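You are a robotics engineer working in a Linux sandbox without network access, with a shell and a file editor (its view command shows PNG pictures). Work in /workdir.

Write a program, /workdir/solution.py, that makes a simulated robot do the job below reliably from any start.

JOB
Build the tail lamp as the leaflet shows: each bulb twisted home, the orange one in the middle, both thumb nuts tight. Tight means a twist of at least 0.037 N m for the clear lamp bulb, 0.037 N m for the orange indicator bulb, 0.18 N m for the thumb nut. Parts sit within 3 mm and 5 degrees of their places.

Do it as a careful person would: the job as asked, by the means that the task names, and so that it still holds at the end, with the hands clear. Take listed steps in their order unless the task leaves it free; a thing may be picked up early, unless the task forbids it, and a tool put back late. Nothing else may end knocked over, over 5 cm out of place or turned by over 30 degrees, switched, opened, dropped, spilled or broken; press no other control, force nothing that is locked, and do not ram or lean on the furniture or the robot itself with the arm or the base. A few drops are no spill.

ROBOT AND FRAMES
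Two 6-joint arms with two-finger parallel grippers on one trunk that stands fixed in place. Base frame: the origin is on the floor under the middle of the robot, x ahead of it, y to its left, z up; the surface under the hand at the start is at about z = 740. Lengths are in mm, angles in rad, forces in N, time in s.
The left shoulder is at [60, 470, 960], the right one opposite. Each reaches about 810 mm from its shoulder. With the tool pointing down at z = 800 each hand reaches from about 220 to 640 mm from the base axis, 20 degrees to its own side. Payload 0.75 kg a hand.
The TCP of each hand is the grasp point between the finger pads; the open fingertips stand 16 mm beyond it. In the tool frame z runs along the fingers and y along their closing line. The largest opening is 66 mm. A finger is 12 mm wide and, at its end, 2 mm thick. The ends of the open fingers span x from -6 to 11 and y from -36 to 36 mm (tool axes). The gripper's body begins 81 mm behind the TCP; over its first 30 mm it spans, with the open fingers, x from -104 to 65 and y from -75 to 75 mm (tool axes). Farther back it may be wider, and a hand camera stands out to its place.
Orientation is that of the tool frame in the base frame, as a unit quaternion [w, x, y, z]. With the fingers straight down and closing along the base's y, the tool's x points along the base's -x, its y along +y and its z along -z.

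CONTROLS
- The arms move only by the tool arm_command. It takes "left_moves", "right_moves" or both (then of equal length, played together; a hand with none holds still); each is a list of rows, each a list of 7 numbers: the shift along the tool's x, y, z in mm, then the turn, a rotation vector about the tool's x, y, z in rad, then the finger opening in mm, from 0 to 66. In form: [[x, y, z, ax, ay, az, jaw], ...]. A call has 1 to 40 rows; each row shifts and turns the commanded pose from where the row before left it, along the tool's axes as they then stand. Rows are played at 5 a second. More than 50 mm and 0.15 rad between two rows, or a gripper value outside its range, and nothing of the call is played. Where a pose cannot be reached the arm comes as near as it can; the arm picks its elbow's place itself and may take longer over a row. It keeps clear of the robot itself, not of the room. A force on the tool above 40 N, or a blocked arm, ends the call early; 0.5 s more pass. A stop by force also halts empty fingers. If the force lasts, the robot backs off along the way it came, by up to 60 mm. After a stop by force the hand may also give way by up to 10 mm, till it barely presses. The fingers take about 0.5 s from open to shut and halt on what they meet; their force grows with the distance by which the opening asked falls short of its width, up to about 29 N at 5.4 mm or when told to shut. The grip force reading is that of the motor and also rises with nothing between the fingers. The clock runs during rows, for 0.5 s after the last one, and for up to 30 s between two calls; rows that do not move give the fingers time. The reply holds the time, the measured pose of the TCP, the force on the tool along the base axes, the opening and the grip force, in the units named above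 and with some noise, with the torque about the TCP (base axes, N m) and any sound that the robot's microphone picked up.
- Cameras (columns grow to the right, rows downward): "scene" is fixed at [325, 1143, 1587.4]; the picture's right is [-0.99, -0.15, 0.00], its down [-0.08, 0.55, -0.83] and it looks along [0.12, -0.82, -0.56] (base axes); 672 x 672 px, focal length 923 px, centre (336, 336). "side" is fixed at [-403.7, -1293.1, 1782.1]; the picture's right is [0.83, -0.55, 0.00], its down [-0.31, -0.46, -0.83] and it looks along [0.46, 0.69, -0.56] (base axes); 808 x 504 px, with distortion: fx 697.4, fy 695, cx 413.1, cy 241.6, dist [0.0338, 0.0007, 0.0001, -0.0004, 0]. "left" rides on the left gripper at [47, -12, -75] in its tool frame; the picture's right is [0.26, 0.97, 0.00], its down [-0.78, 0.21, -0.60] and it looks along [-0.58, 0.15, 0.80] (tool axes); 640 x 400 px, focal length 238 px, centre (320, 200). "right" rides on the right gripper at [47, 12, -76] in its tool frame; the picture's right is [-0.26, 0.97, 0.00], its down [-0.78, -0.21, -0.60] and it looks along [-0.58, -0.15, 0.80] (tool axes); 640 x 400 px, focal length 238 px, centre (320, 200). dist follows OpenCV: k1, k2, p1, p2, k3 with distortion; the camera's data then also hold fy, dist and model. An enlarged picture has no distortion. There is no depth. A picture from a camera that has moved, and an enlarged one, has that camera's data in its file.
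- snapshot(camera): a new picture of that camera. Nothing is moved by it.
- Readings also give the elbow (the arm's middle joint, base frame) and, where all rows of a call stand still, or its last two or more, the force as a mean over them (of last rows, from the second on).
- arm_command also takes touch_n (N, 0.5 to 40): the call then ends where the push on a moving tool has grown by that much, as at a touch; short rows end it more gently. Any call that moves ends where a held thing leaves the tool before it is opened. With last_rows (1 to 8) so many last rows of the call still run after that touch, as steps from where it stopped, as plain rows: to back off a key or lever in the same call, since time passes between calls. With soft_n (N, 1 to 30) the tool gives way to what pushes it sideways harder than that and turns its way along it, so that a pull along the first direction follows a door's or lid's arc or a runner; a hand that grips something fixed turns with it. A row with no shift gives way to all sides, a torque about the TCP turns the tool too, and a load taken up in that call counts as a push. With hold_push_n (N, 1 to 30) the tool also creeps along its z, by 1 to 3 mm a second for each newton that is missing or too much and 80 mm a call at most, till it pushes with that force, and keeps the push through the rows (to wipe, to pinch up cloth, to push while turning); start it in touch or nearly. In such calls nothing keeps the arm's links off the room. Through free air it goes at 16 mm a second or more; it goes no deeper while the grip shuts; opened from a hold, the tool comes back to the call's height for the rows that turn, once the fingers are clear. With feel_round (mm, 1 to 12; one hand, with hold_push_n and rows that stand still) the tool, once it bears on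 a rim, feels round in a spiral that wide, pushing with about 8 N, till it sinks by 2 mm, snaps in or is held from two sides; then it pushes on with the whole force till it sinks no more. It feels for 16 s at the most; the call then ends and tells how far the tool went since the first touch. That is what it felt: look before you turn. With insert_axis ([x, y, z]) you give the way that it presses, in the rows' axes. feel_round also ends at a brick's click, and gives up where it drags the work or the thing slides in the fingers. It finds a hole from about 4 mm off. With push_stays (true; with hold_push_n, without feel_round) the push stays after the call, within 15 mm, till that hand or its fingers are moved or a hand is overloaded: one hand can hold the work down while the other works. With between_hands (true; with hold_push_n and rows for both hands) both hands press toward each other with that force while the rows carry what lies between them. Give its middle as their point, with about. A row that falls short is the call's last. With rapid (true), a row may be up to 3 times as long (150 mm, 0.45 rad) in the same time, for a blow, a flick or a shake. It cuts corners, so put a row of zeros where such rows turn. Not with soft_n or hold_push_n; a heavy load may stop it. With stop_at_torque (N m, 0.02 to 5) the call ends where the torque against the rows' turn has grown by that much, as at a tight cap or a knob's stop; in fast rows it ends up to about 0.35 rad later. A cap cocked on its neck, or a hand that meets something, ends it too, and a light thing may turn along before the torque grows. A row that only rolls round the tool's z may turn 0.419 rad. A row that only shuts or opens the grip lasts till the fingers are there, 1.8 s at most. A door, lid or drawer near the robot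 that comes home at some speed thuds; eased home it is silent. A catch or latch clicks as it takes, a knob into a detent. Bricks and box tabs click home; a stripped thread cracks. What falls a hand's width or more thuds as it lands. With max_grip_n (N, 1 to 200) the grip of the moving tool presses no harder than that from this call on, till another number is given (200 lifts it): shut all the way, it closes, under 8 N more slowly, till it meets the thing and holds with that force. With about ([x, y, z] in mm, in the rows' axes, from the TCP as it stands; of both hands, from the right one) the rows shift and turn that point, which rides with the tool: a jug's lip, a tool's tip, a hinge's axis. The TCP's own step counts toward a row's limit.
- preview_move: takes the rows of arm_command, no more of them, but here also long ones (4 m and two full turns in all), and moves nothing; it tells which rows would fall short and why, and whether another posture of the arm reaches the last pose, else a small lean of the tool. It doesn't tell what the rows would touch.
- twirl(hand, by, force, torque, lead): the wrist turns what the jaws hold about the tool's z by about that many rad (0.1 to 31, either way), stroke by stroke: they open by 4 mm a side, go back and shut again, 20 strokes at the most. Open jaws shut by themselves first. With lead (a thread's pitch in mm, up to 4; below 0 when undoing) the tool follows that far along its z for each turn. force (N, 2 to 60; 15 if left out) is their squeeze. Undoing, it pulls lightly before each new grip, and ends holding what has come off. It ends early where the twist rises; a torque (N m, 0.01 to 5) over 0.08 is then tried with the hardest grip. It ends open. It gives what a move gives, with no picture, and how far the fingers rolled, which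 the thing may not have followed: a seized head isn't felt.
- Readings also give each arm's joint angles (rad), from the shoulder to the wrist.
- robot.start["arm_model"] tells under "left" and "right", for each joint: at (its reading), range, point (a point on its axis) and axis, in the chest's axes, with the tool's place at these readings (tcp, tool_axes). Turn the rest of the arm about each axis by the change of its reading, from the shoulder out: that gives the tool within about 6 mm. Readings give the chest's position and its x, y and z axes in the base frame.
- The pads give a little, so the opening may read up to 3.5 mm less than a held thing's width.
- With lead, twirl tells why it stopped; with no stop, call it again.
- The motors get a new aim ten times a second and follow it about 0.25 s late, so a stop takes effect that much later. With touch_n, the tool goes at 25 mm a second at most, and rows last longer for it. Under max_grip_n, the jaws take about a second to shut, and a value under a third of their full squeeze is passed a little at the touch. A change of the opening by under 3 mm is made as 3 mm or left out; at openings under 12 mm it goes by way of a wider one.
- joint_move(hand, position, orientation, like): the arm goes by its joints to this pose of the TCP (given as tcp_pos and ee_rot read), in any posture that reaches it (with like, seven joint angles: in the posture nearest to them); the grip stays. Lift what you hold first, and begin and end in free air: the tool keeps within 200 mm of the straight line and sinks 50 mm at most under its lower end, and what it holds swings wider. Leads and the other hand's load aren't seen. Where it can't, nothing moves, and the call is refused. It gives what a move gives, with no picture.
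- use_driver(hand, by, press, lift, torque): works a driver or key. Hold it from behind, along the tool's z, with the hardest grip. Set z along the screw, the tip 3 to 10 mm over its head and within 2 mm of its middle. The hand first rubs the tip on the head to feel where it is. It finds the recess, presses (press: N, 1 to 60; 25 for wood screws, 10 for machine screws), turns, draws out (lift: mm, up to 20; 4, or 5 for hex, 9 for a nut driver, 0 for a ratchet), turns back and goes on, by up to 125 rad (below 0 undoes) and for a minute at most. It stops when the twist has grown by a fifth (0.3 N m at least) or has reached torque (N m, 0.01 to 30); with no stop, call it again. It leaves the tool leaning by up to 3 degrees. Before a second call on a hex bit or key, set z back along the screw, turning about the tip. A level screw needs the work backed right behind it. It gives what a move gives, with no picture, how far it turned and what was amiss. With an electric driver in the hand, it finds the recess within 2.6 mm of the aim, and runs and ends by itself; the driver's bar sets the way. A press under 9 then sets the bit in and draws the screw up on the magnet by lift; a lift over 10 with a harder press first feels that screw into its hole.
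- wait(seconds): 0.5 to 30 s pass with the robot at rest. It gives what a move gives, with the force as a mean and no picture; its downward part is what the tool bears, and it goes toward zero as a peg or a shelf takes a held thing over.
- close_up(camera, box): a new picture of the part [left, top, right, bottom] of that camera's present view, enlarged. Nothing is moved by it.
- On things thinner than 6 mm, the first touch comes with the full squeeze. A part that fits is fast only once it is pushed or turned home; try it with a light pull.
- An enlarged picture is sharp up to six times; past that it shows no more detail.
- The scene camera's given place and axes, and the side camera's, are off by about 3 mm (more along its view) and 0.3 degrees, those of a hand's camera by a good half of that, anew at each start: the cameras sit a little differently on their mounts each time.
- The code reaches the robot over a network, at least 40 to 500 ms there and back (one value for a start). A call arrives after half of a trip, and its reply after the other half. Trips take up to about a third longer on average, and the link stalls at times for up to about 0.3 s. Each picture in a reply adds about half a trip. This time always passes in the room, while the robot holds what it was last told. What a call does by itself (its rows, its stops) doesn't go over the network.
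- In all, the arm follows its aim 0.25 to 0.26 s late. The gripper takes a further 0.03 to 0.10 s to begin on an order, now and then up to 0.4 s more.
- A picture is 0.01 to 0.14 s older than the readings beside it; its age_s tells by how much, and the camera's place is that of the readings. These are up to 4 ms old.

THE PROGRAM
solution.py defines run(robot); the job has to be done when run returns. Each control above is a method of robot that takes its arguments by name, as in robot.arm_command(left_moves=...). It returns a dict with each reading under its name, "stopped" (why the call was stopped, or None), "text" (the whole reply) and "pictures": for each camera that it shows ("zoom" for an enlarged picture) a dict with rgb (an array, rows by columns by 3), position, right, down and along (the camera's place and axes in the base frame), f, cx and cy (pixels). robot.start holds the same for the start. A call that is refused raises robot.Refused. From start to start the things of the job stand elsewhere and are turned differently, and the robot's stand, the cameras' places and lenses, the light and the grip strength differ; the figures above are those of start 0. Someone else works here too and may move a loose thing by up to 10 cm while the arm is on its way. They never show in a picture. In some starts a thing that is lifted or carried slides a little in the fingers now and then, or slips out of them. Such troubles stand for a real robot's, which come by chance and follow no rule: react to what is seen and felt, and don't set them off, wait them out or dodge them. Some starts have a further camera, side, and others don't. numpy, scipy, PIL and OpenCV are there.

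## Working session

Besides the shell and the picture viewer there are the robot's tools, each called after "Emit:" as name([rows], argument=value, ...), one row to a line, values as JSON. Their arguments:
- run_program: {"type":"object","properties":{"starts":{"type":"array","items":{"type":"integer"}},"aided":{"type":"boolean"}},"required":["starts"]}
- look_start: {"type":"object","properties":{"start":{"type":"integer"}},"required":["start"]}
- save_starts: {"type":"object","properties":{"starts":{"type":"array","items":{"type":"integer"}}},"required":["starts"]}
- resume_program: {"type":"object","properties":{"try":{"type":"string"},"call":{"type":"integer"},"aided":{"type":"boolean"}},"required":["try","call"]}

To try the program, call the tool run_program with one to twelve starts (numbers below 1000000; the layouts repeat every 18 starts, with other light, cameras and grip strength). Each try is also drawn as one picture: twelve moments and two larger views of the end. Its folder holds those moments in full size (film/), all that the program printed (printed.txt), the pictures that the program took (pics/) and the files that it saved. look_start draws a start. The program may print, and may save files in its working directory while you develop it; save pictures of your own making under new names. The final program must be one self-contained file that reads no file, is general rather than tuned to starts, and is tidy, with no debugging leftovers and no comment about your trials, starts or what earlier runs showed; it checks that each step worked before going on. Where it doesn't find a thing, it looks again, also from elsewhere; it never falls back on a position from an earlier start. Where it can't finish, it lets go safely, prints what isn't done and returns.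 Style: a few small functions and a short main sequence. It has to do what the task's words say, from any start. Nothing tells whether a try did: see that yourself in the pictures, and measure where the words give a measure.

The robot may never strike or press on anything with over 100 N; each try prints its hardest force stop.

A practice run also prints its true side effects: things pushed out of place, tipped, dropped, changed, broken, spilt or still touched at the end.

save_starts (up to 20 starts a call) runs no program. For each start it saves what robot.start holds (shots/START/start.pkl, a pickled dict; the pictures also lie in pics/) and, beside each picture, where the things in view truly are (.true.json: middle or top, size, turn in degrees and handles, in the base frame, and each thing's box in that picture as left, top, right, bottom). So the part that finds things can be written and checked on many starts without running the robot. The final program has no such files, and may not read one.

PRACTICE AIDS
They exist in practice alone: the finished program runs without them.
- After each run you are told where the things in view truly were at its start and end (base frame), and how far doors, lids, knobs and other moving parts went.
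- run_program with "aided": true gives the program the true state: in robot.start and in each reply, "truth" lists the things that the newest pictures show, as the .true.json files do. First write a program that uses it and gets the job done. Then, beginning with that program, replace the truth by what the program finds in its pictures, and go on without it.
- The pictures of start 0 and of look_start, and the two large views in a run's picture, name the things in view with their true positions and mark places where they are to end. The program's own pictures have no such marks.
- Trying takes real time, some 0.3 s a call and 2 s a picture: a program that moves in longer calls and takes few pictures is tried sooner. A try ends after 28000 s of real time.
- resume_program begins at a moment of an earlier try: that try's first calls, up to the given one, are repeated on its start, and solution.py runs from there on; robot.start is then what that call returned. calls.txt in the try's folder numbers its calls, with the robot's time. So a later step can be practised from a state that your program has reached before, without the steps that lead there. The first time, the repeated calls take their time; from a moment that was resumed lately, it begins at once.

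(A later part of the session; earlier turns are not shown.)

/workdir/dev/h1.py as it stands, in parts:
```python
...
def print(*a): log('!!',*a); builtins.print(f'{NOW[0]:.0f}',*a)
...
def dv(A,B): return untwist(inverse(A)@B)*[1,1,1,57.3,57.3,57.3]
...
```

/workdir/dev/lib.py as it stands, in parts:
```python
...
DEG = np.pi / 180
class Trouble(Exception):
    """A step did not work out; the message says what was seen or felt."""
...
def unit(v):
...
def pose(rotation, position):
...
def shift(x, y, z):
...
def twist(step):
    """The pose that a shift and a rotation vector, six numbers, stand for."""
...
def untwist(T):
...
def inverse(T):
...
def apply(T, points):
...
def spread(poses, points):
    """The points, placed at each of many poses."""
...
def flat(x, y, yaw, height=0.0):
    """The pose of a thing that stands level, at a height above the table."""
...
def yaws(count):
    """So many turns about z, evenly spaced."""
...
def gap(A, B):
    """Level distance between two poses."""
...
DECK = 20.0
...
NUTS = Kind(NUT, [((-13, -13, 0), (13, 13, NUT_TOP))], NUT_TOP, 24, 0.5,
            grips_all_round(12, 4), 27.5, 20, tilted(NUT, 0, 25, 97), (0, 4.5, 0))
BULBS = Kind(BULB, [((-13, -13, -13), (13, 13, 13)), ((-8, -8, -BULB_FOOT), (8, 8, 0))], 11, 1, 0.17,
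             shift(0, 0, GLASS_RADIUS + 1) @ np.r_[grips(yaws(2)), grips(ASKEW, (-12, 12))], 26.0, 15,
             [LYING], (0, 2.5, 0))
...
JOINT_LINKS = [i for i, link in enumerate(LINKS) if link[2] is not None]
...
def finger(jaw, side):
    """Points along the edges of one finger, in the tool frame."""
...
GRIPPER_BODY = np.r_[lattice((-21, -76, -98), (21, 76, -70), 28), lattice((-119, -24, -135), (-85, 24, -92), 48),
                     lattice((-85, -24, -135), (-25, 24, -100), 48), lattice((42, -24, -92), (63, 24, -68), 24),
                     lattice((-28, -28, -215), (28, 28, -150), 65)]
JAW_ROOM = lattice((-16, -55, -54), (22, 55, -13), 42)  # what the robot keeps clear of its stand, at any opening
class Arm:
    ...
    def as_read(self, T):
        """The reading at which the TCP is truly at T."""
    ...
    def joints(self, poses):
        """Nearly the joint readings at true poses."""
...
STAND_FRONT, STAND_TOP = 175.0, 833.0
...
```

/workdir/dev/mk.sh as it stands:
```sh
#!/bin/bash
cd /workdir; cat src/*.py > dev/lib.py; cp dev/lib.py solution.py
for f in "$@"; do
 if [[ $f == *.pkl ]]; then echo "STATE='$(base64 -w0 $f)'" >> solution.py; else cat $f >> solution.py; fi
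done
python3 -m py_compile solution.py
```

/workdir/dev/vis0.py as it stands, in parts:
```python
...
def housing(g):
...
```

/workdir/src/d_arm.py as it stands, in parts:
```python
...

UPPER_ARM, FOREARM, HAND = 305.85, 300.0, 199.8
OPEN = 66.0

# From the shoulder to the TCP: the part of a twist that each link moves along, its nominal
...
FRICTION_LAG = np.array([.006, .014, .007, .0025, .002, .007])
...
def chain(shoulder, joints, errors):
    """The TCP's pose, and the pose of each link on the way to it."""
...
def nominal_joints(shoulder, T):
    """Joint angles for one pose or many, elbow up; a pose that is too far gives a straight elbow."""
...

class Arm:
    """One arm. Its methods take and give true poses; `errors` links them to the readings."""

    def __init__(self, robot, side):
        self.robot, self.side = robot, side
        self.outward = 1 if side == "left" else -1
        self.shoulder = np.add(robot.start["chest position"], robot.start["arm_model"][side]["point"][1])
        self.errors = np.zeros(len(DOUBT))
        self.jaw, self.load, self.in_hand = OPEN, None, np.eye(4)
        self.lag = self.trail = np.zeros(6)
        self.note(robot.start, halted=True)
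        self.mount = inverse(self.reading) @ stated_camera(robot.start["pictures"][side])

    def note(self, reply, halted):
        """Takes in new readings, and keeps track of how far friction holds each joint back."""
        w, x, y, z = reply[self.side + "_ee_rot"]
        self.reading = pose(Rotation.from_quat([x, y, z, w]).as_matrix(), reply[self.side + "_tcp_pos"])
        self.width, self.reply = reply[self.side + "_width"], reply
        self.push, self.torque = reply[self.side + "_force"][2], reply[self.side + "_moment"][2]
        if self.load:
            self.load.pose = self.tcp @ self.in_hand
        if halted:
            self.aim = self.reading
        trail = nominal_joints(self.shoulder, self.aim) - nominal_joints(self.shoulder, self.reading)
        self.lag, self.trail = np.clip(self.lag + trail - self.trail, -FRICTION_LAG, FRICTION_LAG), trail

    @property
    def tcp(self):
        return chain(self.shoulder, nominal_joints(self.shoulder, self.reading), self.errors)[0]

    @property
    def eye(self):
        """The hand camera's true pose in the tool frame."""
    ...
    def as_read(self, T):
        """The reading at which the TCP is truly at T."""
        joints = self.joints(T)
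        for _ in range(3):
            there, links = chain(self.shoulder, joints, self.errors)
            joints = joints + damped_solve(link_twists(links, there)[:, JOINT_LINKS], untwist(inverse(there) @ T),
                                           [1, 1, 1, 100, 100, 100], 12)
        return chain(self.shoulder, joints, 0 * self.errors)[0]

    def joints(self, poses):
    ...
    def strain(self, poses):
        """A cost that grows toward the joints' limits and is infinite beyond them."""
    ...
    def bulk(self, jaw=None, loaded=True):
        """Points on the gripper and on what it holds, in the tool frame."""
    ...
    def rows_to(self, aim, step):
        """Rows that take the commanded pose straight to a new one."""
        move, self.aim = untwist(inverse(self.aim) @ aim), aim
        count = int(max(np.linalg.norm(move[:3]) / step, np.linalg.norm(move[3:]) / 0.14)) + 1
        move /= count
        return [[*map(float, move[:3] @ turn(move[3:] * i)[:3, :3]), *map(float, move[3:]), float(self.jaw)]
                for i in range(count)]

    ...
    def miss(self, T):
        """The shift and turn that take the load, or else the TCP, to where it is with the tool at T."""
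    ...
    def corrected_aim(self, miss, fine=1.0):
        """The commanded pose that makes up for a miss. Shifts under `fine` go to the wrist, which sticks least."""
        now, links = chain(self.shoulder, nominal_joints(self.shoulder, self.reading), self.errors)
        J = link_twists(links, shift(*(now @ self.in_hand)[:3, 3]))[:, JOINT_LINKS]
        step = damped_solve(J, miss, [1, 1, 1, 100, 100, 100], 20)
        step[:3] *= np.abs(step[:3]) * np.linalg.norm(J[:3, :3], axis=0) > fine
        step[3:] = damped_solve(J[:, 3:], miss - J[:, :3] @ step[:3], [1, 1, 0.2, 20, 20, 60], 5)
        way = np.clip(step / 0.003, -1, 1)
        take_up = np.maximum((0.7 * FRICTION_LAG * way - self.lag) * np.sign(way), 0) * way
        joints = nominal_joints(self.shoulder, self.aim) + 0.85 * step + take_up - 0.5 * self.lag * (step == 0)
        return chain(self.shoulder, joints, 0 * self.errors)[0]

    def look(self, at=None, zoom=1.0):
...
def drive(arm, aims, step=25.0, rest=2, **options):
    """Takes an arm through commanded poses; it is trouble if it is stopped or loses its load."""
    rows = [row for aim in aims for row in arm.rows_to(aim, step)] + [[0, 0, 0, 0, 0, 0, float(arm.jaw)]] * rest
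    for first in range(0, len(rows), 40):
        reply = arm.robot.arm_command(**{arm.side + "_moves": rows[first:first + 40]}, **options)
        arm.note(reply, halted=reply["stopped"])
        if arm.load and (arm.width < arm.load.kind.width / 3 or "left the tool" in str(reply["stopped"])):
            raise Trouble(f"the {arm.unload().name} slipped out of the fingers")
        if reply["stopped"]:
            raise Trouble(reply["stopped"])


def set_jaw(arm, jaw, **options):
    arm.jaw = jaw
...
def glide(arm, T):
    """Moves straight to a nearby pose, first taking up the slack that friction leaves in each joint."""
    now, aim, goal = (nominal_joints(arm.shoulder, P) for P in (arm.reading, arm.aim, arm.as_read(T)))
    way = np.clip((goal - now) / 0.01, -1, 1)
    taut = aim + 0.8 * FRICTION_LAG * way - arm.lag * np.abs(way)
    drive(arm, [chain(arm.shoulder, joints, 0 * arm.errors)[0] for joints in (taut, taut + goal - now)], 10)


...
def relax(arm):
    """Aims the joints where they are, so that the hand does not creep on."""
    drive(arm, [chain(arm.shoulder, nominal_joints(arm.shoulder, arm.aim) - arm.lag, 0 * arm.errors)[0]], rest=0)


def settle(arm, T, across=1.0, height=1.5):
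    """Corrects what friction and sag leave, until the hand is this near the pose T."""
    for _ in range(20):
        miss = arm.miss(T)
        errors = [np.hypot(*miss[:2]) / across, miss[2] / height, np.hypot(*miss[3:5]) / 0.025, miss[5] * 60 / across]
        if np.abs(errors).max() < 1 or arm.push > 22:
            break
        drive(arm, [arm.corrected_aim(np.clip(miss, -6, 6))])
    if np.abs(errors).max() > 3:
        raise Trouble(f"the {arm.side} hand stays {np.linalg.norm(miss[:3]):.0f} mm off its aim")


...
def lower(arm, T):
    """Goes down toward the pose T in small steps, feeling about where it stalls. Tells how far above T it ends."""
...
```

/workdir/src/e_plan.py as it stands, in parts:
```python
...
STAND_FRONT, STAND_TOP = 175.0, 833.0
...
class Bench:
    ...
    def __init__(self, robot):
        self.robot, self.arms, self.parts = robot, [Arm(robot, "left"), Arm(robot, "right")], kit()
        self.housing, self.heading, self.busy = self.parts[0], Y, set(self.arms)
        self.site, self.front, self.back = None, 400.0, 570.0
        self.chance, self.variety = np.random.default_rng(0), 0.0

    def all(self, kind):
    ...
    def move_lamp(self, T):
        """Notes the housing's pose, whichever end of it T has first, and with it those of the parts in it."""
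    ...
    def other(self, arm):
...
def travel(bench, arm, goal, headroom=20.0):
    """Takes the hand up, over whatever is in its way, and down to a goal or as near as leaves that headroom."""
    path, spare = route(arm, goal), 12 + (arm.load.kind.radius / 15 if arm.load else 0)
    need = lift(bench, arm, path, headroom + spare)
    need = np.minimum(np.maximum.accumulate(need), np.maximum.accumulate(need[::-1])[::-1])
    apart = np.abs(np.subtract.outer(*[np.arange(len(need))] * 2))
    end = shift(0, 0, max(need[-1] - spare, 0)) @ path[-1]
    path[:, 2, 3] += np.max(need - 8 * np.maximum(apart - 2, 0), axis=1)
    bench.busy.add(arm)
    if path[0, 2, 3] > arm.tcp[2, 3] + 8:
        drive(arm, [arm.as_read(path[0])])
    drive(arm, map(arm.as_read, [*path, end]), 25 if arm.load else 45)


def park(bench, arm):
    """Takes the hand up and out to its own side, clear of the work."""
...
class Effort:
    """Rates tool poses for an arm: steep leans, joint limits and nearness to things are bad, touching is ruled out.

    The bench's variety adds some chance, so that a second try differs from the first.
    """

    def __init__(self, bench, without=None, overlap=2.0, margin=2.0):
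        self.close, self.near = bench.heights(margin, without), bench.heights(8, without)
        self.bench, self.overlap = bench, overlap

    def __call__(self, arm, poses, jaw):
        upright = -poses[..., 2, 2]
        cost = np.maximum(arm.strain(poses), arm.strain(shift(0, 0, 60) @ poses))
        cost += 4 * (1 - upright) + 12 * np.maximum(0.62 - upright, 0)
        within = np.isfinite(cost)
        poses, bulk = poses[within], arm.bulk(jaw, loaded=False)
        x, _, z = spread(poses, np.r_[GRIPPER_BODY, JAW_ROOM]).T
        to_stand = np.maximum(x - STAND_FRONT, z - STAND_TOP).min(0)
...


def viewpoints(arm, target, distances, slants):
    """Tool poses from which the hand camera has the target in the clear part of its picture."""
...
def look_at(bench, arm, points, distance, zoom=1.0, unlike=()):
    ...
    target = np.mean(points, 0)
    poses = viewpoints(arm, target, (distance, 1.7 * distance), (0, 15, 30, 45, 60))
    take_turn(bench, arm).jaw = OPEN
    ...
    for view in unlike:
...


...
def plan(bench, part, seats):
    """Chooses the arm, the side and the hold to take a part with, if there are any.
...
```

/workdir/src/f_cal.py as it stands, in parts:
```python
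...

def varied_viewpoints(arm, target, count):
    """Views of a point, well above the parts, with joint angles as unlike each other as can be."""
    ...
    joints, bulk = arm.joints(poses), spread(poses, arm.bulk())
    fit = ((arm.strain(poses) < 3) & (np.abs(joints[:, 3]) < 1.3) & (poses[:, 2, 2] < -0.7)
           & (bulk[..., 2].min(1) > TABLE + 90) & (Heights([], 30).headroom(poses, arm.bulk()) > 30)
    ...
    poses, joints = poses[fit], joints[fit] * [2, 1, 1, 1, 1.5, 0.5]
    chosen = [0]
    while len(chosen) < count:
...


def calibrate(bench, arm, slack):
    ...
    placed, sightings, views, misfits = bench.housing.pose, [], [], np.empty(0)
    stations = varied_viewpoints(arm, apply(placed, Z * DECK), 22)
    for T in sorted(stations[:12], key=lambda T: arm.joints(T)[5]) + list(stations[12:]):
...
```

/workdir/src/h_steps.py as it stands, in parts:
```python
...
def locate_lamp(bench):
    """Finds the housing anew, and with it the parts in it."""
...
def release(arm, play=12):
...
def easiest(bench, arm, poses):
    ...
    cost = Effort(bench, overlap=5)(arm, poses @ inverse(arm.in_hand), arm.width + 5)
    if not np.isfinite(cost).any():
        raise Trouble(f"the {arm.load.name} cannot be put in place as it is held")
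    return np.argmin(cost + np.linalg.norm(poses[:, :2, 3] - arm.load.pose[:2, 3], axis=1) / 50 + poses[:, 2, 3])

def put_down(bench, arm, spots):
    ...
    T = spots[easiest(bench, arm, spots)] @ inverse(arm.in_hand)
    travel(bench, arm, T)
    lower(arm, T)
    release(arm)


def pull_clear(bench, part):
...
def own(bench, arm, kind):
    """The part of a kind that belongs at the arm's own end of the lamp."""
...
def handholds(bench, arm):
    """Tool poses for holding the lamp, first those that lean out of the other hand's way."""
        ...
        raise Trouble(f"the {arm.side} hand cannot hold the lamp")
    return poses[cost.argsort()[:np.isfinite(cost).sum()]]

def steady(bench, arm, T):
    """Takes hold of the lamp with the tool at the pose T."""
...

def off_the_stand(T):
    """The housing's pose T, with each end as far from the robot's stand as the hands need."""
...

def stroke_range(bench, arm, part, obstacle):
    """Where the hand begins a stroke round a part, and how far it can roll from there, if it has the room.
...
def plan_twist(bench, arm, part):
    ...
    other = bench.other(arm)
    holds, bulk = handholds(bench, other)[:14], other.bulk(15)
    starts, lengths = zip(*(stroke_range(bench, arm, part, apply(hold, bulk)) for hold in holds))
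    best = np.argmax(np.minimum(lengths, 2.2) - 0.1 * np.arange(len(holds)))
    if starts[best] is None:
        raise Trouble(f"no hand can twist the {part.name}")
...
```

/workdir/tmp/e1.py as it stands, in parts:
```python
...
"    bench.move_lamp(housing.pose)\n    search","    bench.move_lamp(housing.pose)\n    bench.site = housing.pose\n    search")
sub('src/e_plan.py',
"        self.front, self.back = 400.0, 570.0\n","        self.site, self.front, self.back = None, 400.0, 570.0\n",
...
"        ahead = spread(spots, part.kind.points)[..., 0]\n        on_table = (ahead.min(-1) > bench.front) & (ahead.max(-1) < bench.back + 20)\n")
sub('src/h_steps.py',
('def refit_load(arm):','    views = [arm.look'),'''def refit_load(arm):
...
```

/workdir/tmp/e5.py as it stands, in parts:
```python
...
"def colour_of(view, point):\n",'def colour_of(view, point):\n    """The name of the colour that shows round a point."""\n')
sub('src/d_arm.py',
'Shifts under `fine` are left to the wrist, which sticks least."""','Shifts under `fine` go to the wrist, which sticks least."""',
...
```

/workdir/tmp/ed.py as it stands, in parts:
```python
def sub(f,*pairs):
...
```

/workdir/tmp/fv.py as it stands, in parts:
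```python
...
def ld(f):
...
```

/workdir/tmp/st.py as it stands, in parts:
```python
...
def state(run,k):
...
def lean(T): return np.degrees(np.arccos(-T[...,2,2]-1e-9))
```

```bash
cd /workdir/tmp && cp -r ../src src_054 && cat > e9.py <<'E'
from ed import sub
sub('src/d_arm.py',
"UPPER_ARM, FOREARM, HAND = 305.85, 300.0, 199.8\n","UPPER_ARM, FOREARM, HAND = 305.85, 300.0, 199.8\nREACH = 602.5  # from the shoulder to the wrist, with the elbow still a little bent\n",
"""        self.lag = self.trail = np.zeros(6)
        self.note(robot.start, halted=True)
""","""        self.lag = self.trail = np.zeros(6)
        self.note(robot.start, halted=True)
""",
"""        self.lag, self.trail = np.clip(self.lag + trail - self.trail, -FRICTION_LAG, FRICTION_LAG), trail
""","""        self.lag, self.trail = np.clip(self.lag + trail - self.trail, -FRICTION_LAG, FRICTION_LAG), trail
        if fell_short(reply):
            self.aim, self.trail = self.nominal(nominal_joints(self.shoulder, self.reading) + self.lag), self.lag

    def nominal(self, joints):
        \"\"\"The pose that is read, or commanded, at some joint angles.\"\"\"
        return chain(self.shoulder, joints, 0 * self.errors)[0]
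""",
"""class Arm:
""","""def fell_short(reply):
    \"\"\"Tells whether a call ended at a row that was out of reach, which leaves the commanded pose there.\"\"\"
    return "out of reach" in reply["text"]


class Arm:
""",
"""                                           [1, 1, 1, 100, 100, 100], 12)
        return chain(self.shoulder, joints, 0 * self.errors)[0]
""","""                                           [1, 1, 1, 100, 100, 100], 12)
        return self.nominal(joints)
""",
"""        \"\"\"Rows that take the commanded pose straight to a new one.\"\"\"
""","""        \"\"\"Rows that take the commanded pose straight to a new one, which is drawn in if it is too far out.\"\"\"
        wrist = apply(aim, -HAND * Z) - self.shoulder
        too_far = np.hypot(*wrist[:2]) - np.sqrt(max(REACH ** 2 - wrist[2] ** 2, 0))
        aim = shift(*-unit(wrist[:2]) * max(too_far, 0), 0) @ aim
""",
"""        joints = nominal_joints(self.shoulder, self.aim) + 0.85 * step + take_up - 0.5 * self.lag * (step == 0)
        return chain(self.shoulder, joints, 0 * self.errors)[0]
""","""        change = 0.85 * step + take_up - 0.5 * self.lag * (step == 0)
        return self.nominal(nominal_joints(self.shoulder, self.aim) + change)
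""",
"""    \"\"\"Takes an arm through commanded poses; it is trouble if it is stopped or loses its load.\"\"\"
""","""    \"\"\"Takes an arm through commanded poses as far as it can go; it is trouble if it is stopped or loses its load.\"\"\"
""",
"""            raise Trouble(reply["stopped"])
""","""            raise Trouble(reply["stopped"])
        if fell_short(reply):
            break
""",
"[chain(arm.shoulder, joints, 0 * arm.errors)[0] for joints in (taut, taut + goal - now)]","[arm.nominal(taut), arm.nominal(taut + goal - now)]",
"[chain(arm.shoulder, nominal_joints(arm.shoulder, arm.aim) - arm.lag, 0 * arm.errors)[0]]","[arm.nominal(nominal_joints(arm.shoulder, arm.aim) - arm.lag)]",
)
sub('src/e_plan.py',
"""    drive(arm, map(arm.as_read, [*path, end]), 25 if arm.load else 45)
""","""    drive(arm, map(arm.as_read, [*path, end]), 25 if arm.load else 45)
    if np.linalg.norm(arm.miss(end)[:3]) > 40:
        raise Trouble(f"the {arm.side} hand cannot get to {np.round(end[:3, 3])}")
""")
sub('src/f_cal.py',
("def varied_viewpoints(","    poses = viewpoints("),'''def varied_viewpoints(bench, arm, target, count):
    """Views of a point, well above the parts, with joint angles as unlike each other as can be."""
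''',
"""    fit = ((arm.strain(poses) < 3) & (np.abs""","""    strain = np.maximum(arm.strain(poses), arm.strain(shift(0, 0, 35) @ poses))
    fit = ((strain < 3) & (np.abs""",
"chosen = [0]","chosen = [bench.chance.integers(1 + 4 * bench.variety)]",
"varied_viewpoints(arm, apply","varied_viewpoints(bench, arm, apply")
sub('src/e_plan.py',"np.random.default_rng(0), 0.0","np.random.default_rng(0), 0")
sub('src/h_steps.py',
"""    travel(bench, arm, T)
    lower(arm, T)
    release(arm)
""","""    travel(bench, arm, T)
    if lower(arm, T) > 30:
        raise Trouble(f"the {arm.load.name} does not get down to the table")
    release(arm)
""",
"""    if not np.isfinite(cost).any():
        raise Trouble(f"the {arm.side} hand cannot hold the lamp")
    return poses[cost""","""    return poses[cost""",
("def off_the_stand(","def stroke_range("),'''def to_handy(arm, T):
    """The level shift that takes the pose T toward the hand's easy reach and far enough from the robot's stand."""
    away = T[:2, 3] - arm.shoulder[:2]
    return (max(STAND_FRONT + 84 - T[0, 3], 0), 0) - unit(away) * np.clip(np.linalg.norm(away) - 578, 0, 38)


def handy_site(bench):
    """The housing's site, with each end moved as far as its hand needs. Someone may have given it a new site."""
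    if gap(bench.housing.pose, bench.site) > 60:
        bench.site = bench.housing.pose
    homes = sorted(((own(bench, arm, NUTS).home, arm) for arm in bench.arms), key=lambda pair: pair[0][0, 3])
    ends = np.array([(bench.site @ home)[:2, 3] + to_handy(arm, bench.site @ home) for home, arm in homes])
    return flat(*ends.mean(0), np.arctan2(*(ends[1] - ends[0])[::-1]))


def keep_in_place(bench):
    """Slides the housing to its site if an end has crept off, or lies where its hand can hardly work."""
    def astray(arm):
        now, wanted = (T @ own(bench, arm, NUTS).home for T in (bench.housing.pose, site))
        harder = np.linalg.norm(to_handy(arm, now)) - np.linalg.norm(to_handy(arm, wanted))
        return max(gap(now, wanted) / 28, harder / 12)

    site = handy_site(bench)
    for arm in sorted(bench.arms, key=astray, reverse=True):
        if max(map(astray, bench.arms)) > 1 and len(holds := handholds(bench, arm)):
            steady(bench, arm, holds[0])
            T = site @ inverse(bench.housing.pose) @ arm.tcp
            glide(arm, T)
            settle(arm, T, 3, 3)
            release(arm)
            bench.move_lamp(bench.housing.pose @ twist(untwist(inverse(bench.housing.pose) @ site) / 2))
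            locate_lamp(bench)


''',
"""    holds, bulk = handholds(bench, other)[:14], other.bulk(15)
""","""    holds, bulk = handholds(bench, other)[:14], other.bulk(15)
    if not len(holds):
        raise Trouble(f"the {other.side} hand cannot hold the lamp")
""")
E
cat ed.py; python3 e9.py && cd .. && dev/mk.sh dev/h1.py && awk 'length>120' src/*.py; sed -n '/def varied_viewpoints/,/return poses/p' src/f_cal.py; sed -n '/def to_handy/,/def stroke_range/p' src/h_steps.py | tail -8
```

```text
def sub(f,*pairs):
    f='/workdir/'+f; s=open(f).read()
    for a,b in zip(pairs[::2],pairs[1::2]):
        if isinstance(a,tuple): i=s.index(a[0]); j=s.index(a[1],i) if a[1] else len(s); s=s[:i]+b+s[j:]
        else: assert a in s,a; s=s.replace(a,b)
    open(f,'w').write(s)
def varied_viewpoints(bench, arm, target, count):
    """Views of a point, well above the parts, with joint angles as unlike each other as can be."""
    poses = viewpoints(arm, target, (190, 230, 280, 330), (0, 15, 30, 42, 52))
    joints, bulk = arm.joints(poses), spread(poses, arm.bulk())
    strain = np.maximum(arm.strain(poses), arm.strain(shift(0, 0, 35) @ poses))
    fit = ((strain < 3) & (np.abs(joints[:, 3]) < 1.3) & (poses[:, 2, 2] < -0.7)
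           & (bulk[..., 2].min(1) > TABLE + 90) & (Heights([], 30).headroom(poses, arm.bulk()) > 30)
           & (np.max(bulk[..., 0] - (bulk[..., 2] - TABLE) / 2, axis=1) < max(target[0], 520)))
    poses, joints = poses[fit], joints[fit] * [2, 1, 1, 1, 1.5, 0.5]
    chosen = [bench.chance.integers(1 + 4 * bench.variety)]
    while len(chosen) < count:
        chosen.append(np.linalg.norm(joints[:, None] - joints[chosen], axis=2).min(1).argmax())
    return poses[chosen]
            glide(arm, T)
            settle(arm, T, 3, 3)
            release(arm)
            bench.move_lamp(bench.housing.pose @ twist(untwist(inverse(bench.housing.pose) @ site) / 2))
            locate_lamp(bench)


def stroke_range(bench, arm, part, obstacle):
```

```bash
cd /workdir/tmp && cat > e10.py <<'E'
from ed import sub
sub('src/h_steps.py',
'''    """The housing's site, with each end moved as far as its hand needs. Someone may have given it a new site."""
    if gap(bench.housing.pose, bench.site) > 60:
        bench.site = bench.housing.pose
''','''    """The housing's site, with each end moved as far as its hand needs."""
''',
'''    """Slides the housing to its site if an end has crept off, or lies where its hand can hardly work."""
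''','''    """Slides the housing to its site if an end has crept off, or lies where its hand can hardly work.

    Where someone has put the housing somewhere else, that is its new site.
    """
''',
'''    site = handy_site(bench)
    for arm in sorted''','''    if gap(bench.housing.pose, handy_site(bench)) > 48:
        bench.site = bench.housing.pose
    site = handy_site(bench)
    for arm in sorted''')
E
python3 e10.py; cd ..; dev/mk.sh dev/h1.py; cat tmp/st.py | head -30; cd tmp; cat > c4.py <<'E'
from fv import *
import json
run='/workdir/runs/055_start700127/'
st=pickle.load(open('/workdir/runs/054_start700127/step1.pkl','rb'))
arm=Arm.__new__(Arm); arm.__dict__.update(st['arms'][1]); arm.load=None; arm.width=40; arm.jaw=40
print('shoulder',arm.shoulder,'err',arm.errors[:3],arm.errors[JOINT_LINKS]/DEG)
P=ld('055_700127:2').pose
best=min(((np.abs(arm.joints(P@s@h)-[.4,.7,2.3,1.3,.8,.5]).max(),i,j) for i,s in enumerate(BULBS.sides[:1]) for j,h in enumerate(BULBS.holds)))
T=P@BULBS.holds[best[2]]; print(best,T[:3,3],T[:3,:3])
for up in (0,12,19):
  for name,A in (('true',shift(0,0,up)@T),('read',arm.as_read(shift(0,0,up)@T))):
    out=[]
    for nm,pts in (('body',GRIPPER_BODY),('jaw',JAW_ROOM),('fing',np.r_[finger(40,1),finger(40,-1)])):
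        x,y,z=apply(A,pts).T; d=np.maximum(x-STAND_FRONT,z-STAND_TOP); out.append((nm,d.min().round(1),pts[d.argmin()]))
    print(up,name,A[:3,3],out)
E
python3 c4.py
```

```text
import sys; sys.path.insert(0,'/workdir/tmp'); from fv import *
class R: pass
def state(run,k):
    d=pickle.load(open(f'/workdir/runs/{run.replace("_","_start")}/step{k}.pkl','rb')); r=R(); r.start=pickle.load(open('/workdir/shots/0/start.pkl','rb')); b=Bench(r); b.__dict__.update(d['b'])
    for a,x in zip(b.arms,d['arms']): a.__dict__.update(x)
    for p,x in zip(b.parts,d['parts']): p.pose,p.seated=x[:2]
    if d['lamp']: b.housing.kind=LAMPS
    return b
def lean(T): return np.degrees(np.arccos(-T[...,2,2]-1e-9))
shoulder [  59.9 -470.1  959.8] err [10.8  1.1  2.5] [-0.5  0.1  0.2  2.7 -1.6  4.8]
(np.float64(0.03520609932560548), 0, 11) [ 237.4 -247.5  758.9] [[-0.   1.  -0.3]
 [ 0.8  0.2  0.6]
 [ 0.6 -0.2 -0.7]]
0 true [ 237.4 -247.5  758.9] [('body', np.float64(7.7), array([ 21., -76., -70.])), ('jaw', np.float64(12.4), array([ 22., -55., -13.])), ('fing', np.float64(27.3), array([ 27., -47., -40.]))]
0 read [ 218.2 -246.5  760. ] [('body', np.float64(-5.8), array([  0., -76., -70.])), ('jaw', np.float64(-7.4), array([ 22., -55., -13.])), ('fing', np.float64(8.0), array([ 27., -47., -40.]))]
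12 true [ 237.4 -247.5  770.9] [('body', np.float64(8.3), array([  0., -76., -70.])), ('jaw', np.float64(12.4), array([ 22., -55., -13.])), ('fing', np.float64(27.3), array([ 27., -47., -40.]))]
12 read [ 218.2 -247.   771.7] [('body', np.float64(-2.8), array([-21., -76., -70.])), ('jaw', np.float64(-7.4), array([ 22., -55., -13.])), ('fing', np.float64(7.9), array([ 27., -47., -40.]))]
19 true [ 237.4 -247.5  777.9] [('body', np.float64(8.8), array([-21., -76., -70.])), ('jaw', np.float64(12.4), array([ 22., -55., -13.])), ('fing', np.float64(27.3), array([ 27., -47., -40.]))]
19 read [ 218.1 -247.4  778.5] [('body', np.float64(-2.8), array([-21., -76., -70.])), ('jaw', np.float64(-7.5), array([ 22., -55., -13.])), ('fing', np.float64(7.9), array([ 27., -47., -40.]))]
```

```bash
cd /workdir/tmp && cat > e11.py <<'E'
from ed import sub
sub('src/d_arm.py',
"        self.lag = self.trail = np.zeros(6)\n","        self.lag = self.trail = np.zeros(6)\n        self.dead_ends = []  # poses that the hand could not get to\n",
"""    if np.abs(errors).max() > 3:
""","""    if np.abs(errors).max() > 3:
        arm.dead_ends.append(T)
""")
sub('src/e_plan.py',
"""        within = np.isfinite(cost)
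        poses, bulk""","""        for T in arm.dead_ends:
            cost += 5 * (np.abs(spread(poses - T, -80 * np.eye(3))).max((-2, -1)) < 15)
        within = np.isfinite(cost)
        poses, bulk""",
"The bench's variety adds some chance, so that a second try differs from the first.","Dead ends cost extra and the bench's variety adds some chance, so that a second try differs from the first.")
E
python3 e11.py; cd ..; dev/mk.sh dev/h1.py; awk 'length>120' src/*.py; cd tmp; cat > c5.py <<'E'
from st import *
import glob
b=state('054_700127',1); bulb=b.all(BULBS)[0]
for k in range(4):
    arm,side,hold,spot=plan(b,bulb,b.housing.pose@shift(0,0,1.5)@bulb.home@yaws(24)); T=bulb.pose@side@hold
    print(arm.side,arm.joints(T),lean(T).round(),spot is not None); arm.dead_ends.append(T)
for d in sorted(glob.glob('/workdir/runs/05[34]_*')):
    run=d.split('/')[-1].replace('start','')
    b=state(run,1); s=handy_site(b)
    reach=lambda T:[round(np.linalg.norm((T@own(b,a,NUTS).home)[:2,3]-a.shoulder[:2])) for a in b.arms]
    if gap(s,b.site)>0.1: print(run,int(run.split('_')[1])%18,dv(b.site,s)[[0,1,5]],reach(b.site),reach(s))
    for a in b.arms:
        for b.variety in (0,3): varied_viewpoints(b,a,apply(b.housing.pose,Z*DECK),22)
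E
python3 c5.py
```

```text
right [0.4 0.7 2.3 1.3 0.8 0.5] 42.0 False
right [ 0.5  0.6  2.3  1.2  0.7 -2.5] 37.0 False
right [0.6 0.6 2.2 1.  0.6 0.9] 29.0 False
right [ 0.3  0.8  2.3  1.4  1.  -2.9] 53.0 False
053_200192 14 [ 0.3 -0.3 -0.1] [435, 579] [436, 578]
053_257704 16 [ -5.1 -10.5  -4.6] [414, 435] [420, 433]
053_919243 1 [  9.  -13.6  -5.4] [485, 611] [490, 584]
054_237144 12 [-1.1  3.5 -1.5] [405, 585] [406, 578]
054_648309 3 [ 1.3 17.3 -4.3] [271, 500] [289, 502]
054_655903 1 [ 10.5 -15.9  -6.2] [485, 617] [492, 586]
054_850626 0 [-0.3 -0.4  0.2] [579, 553] [578, 553]
```

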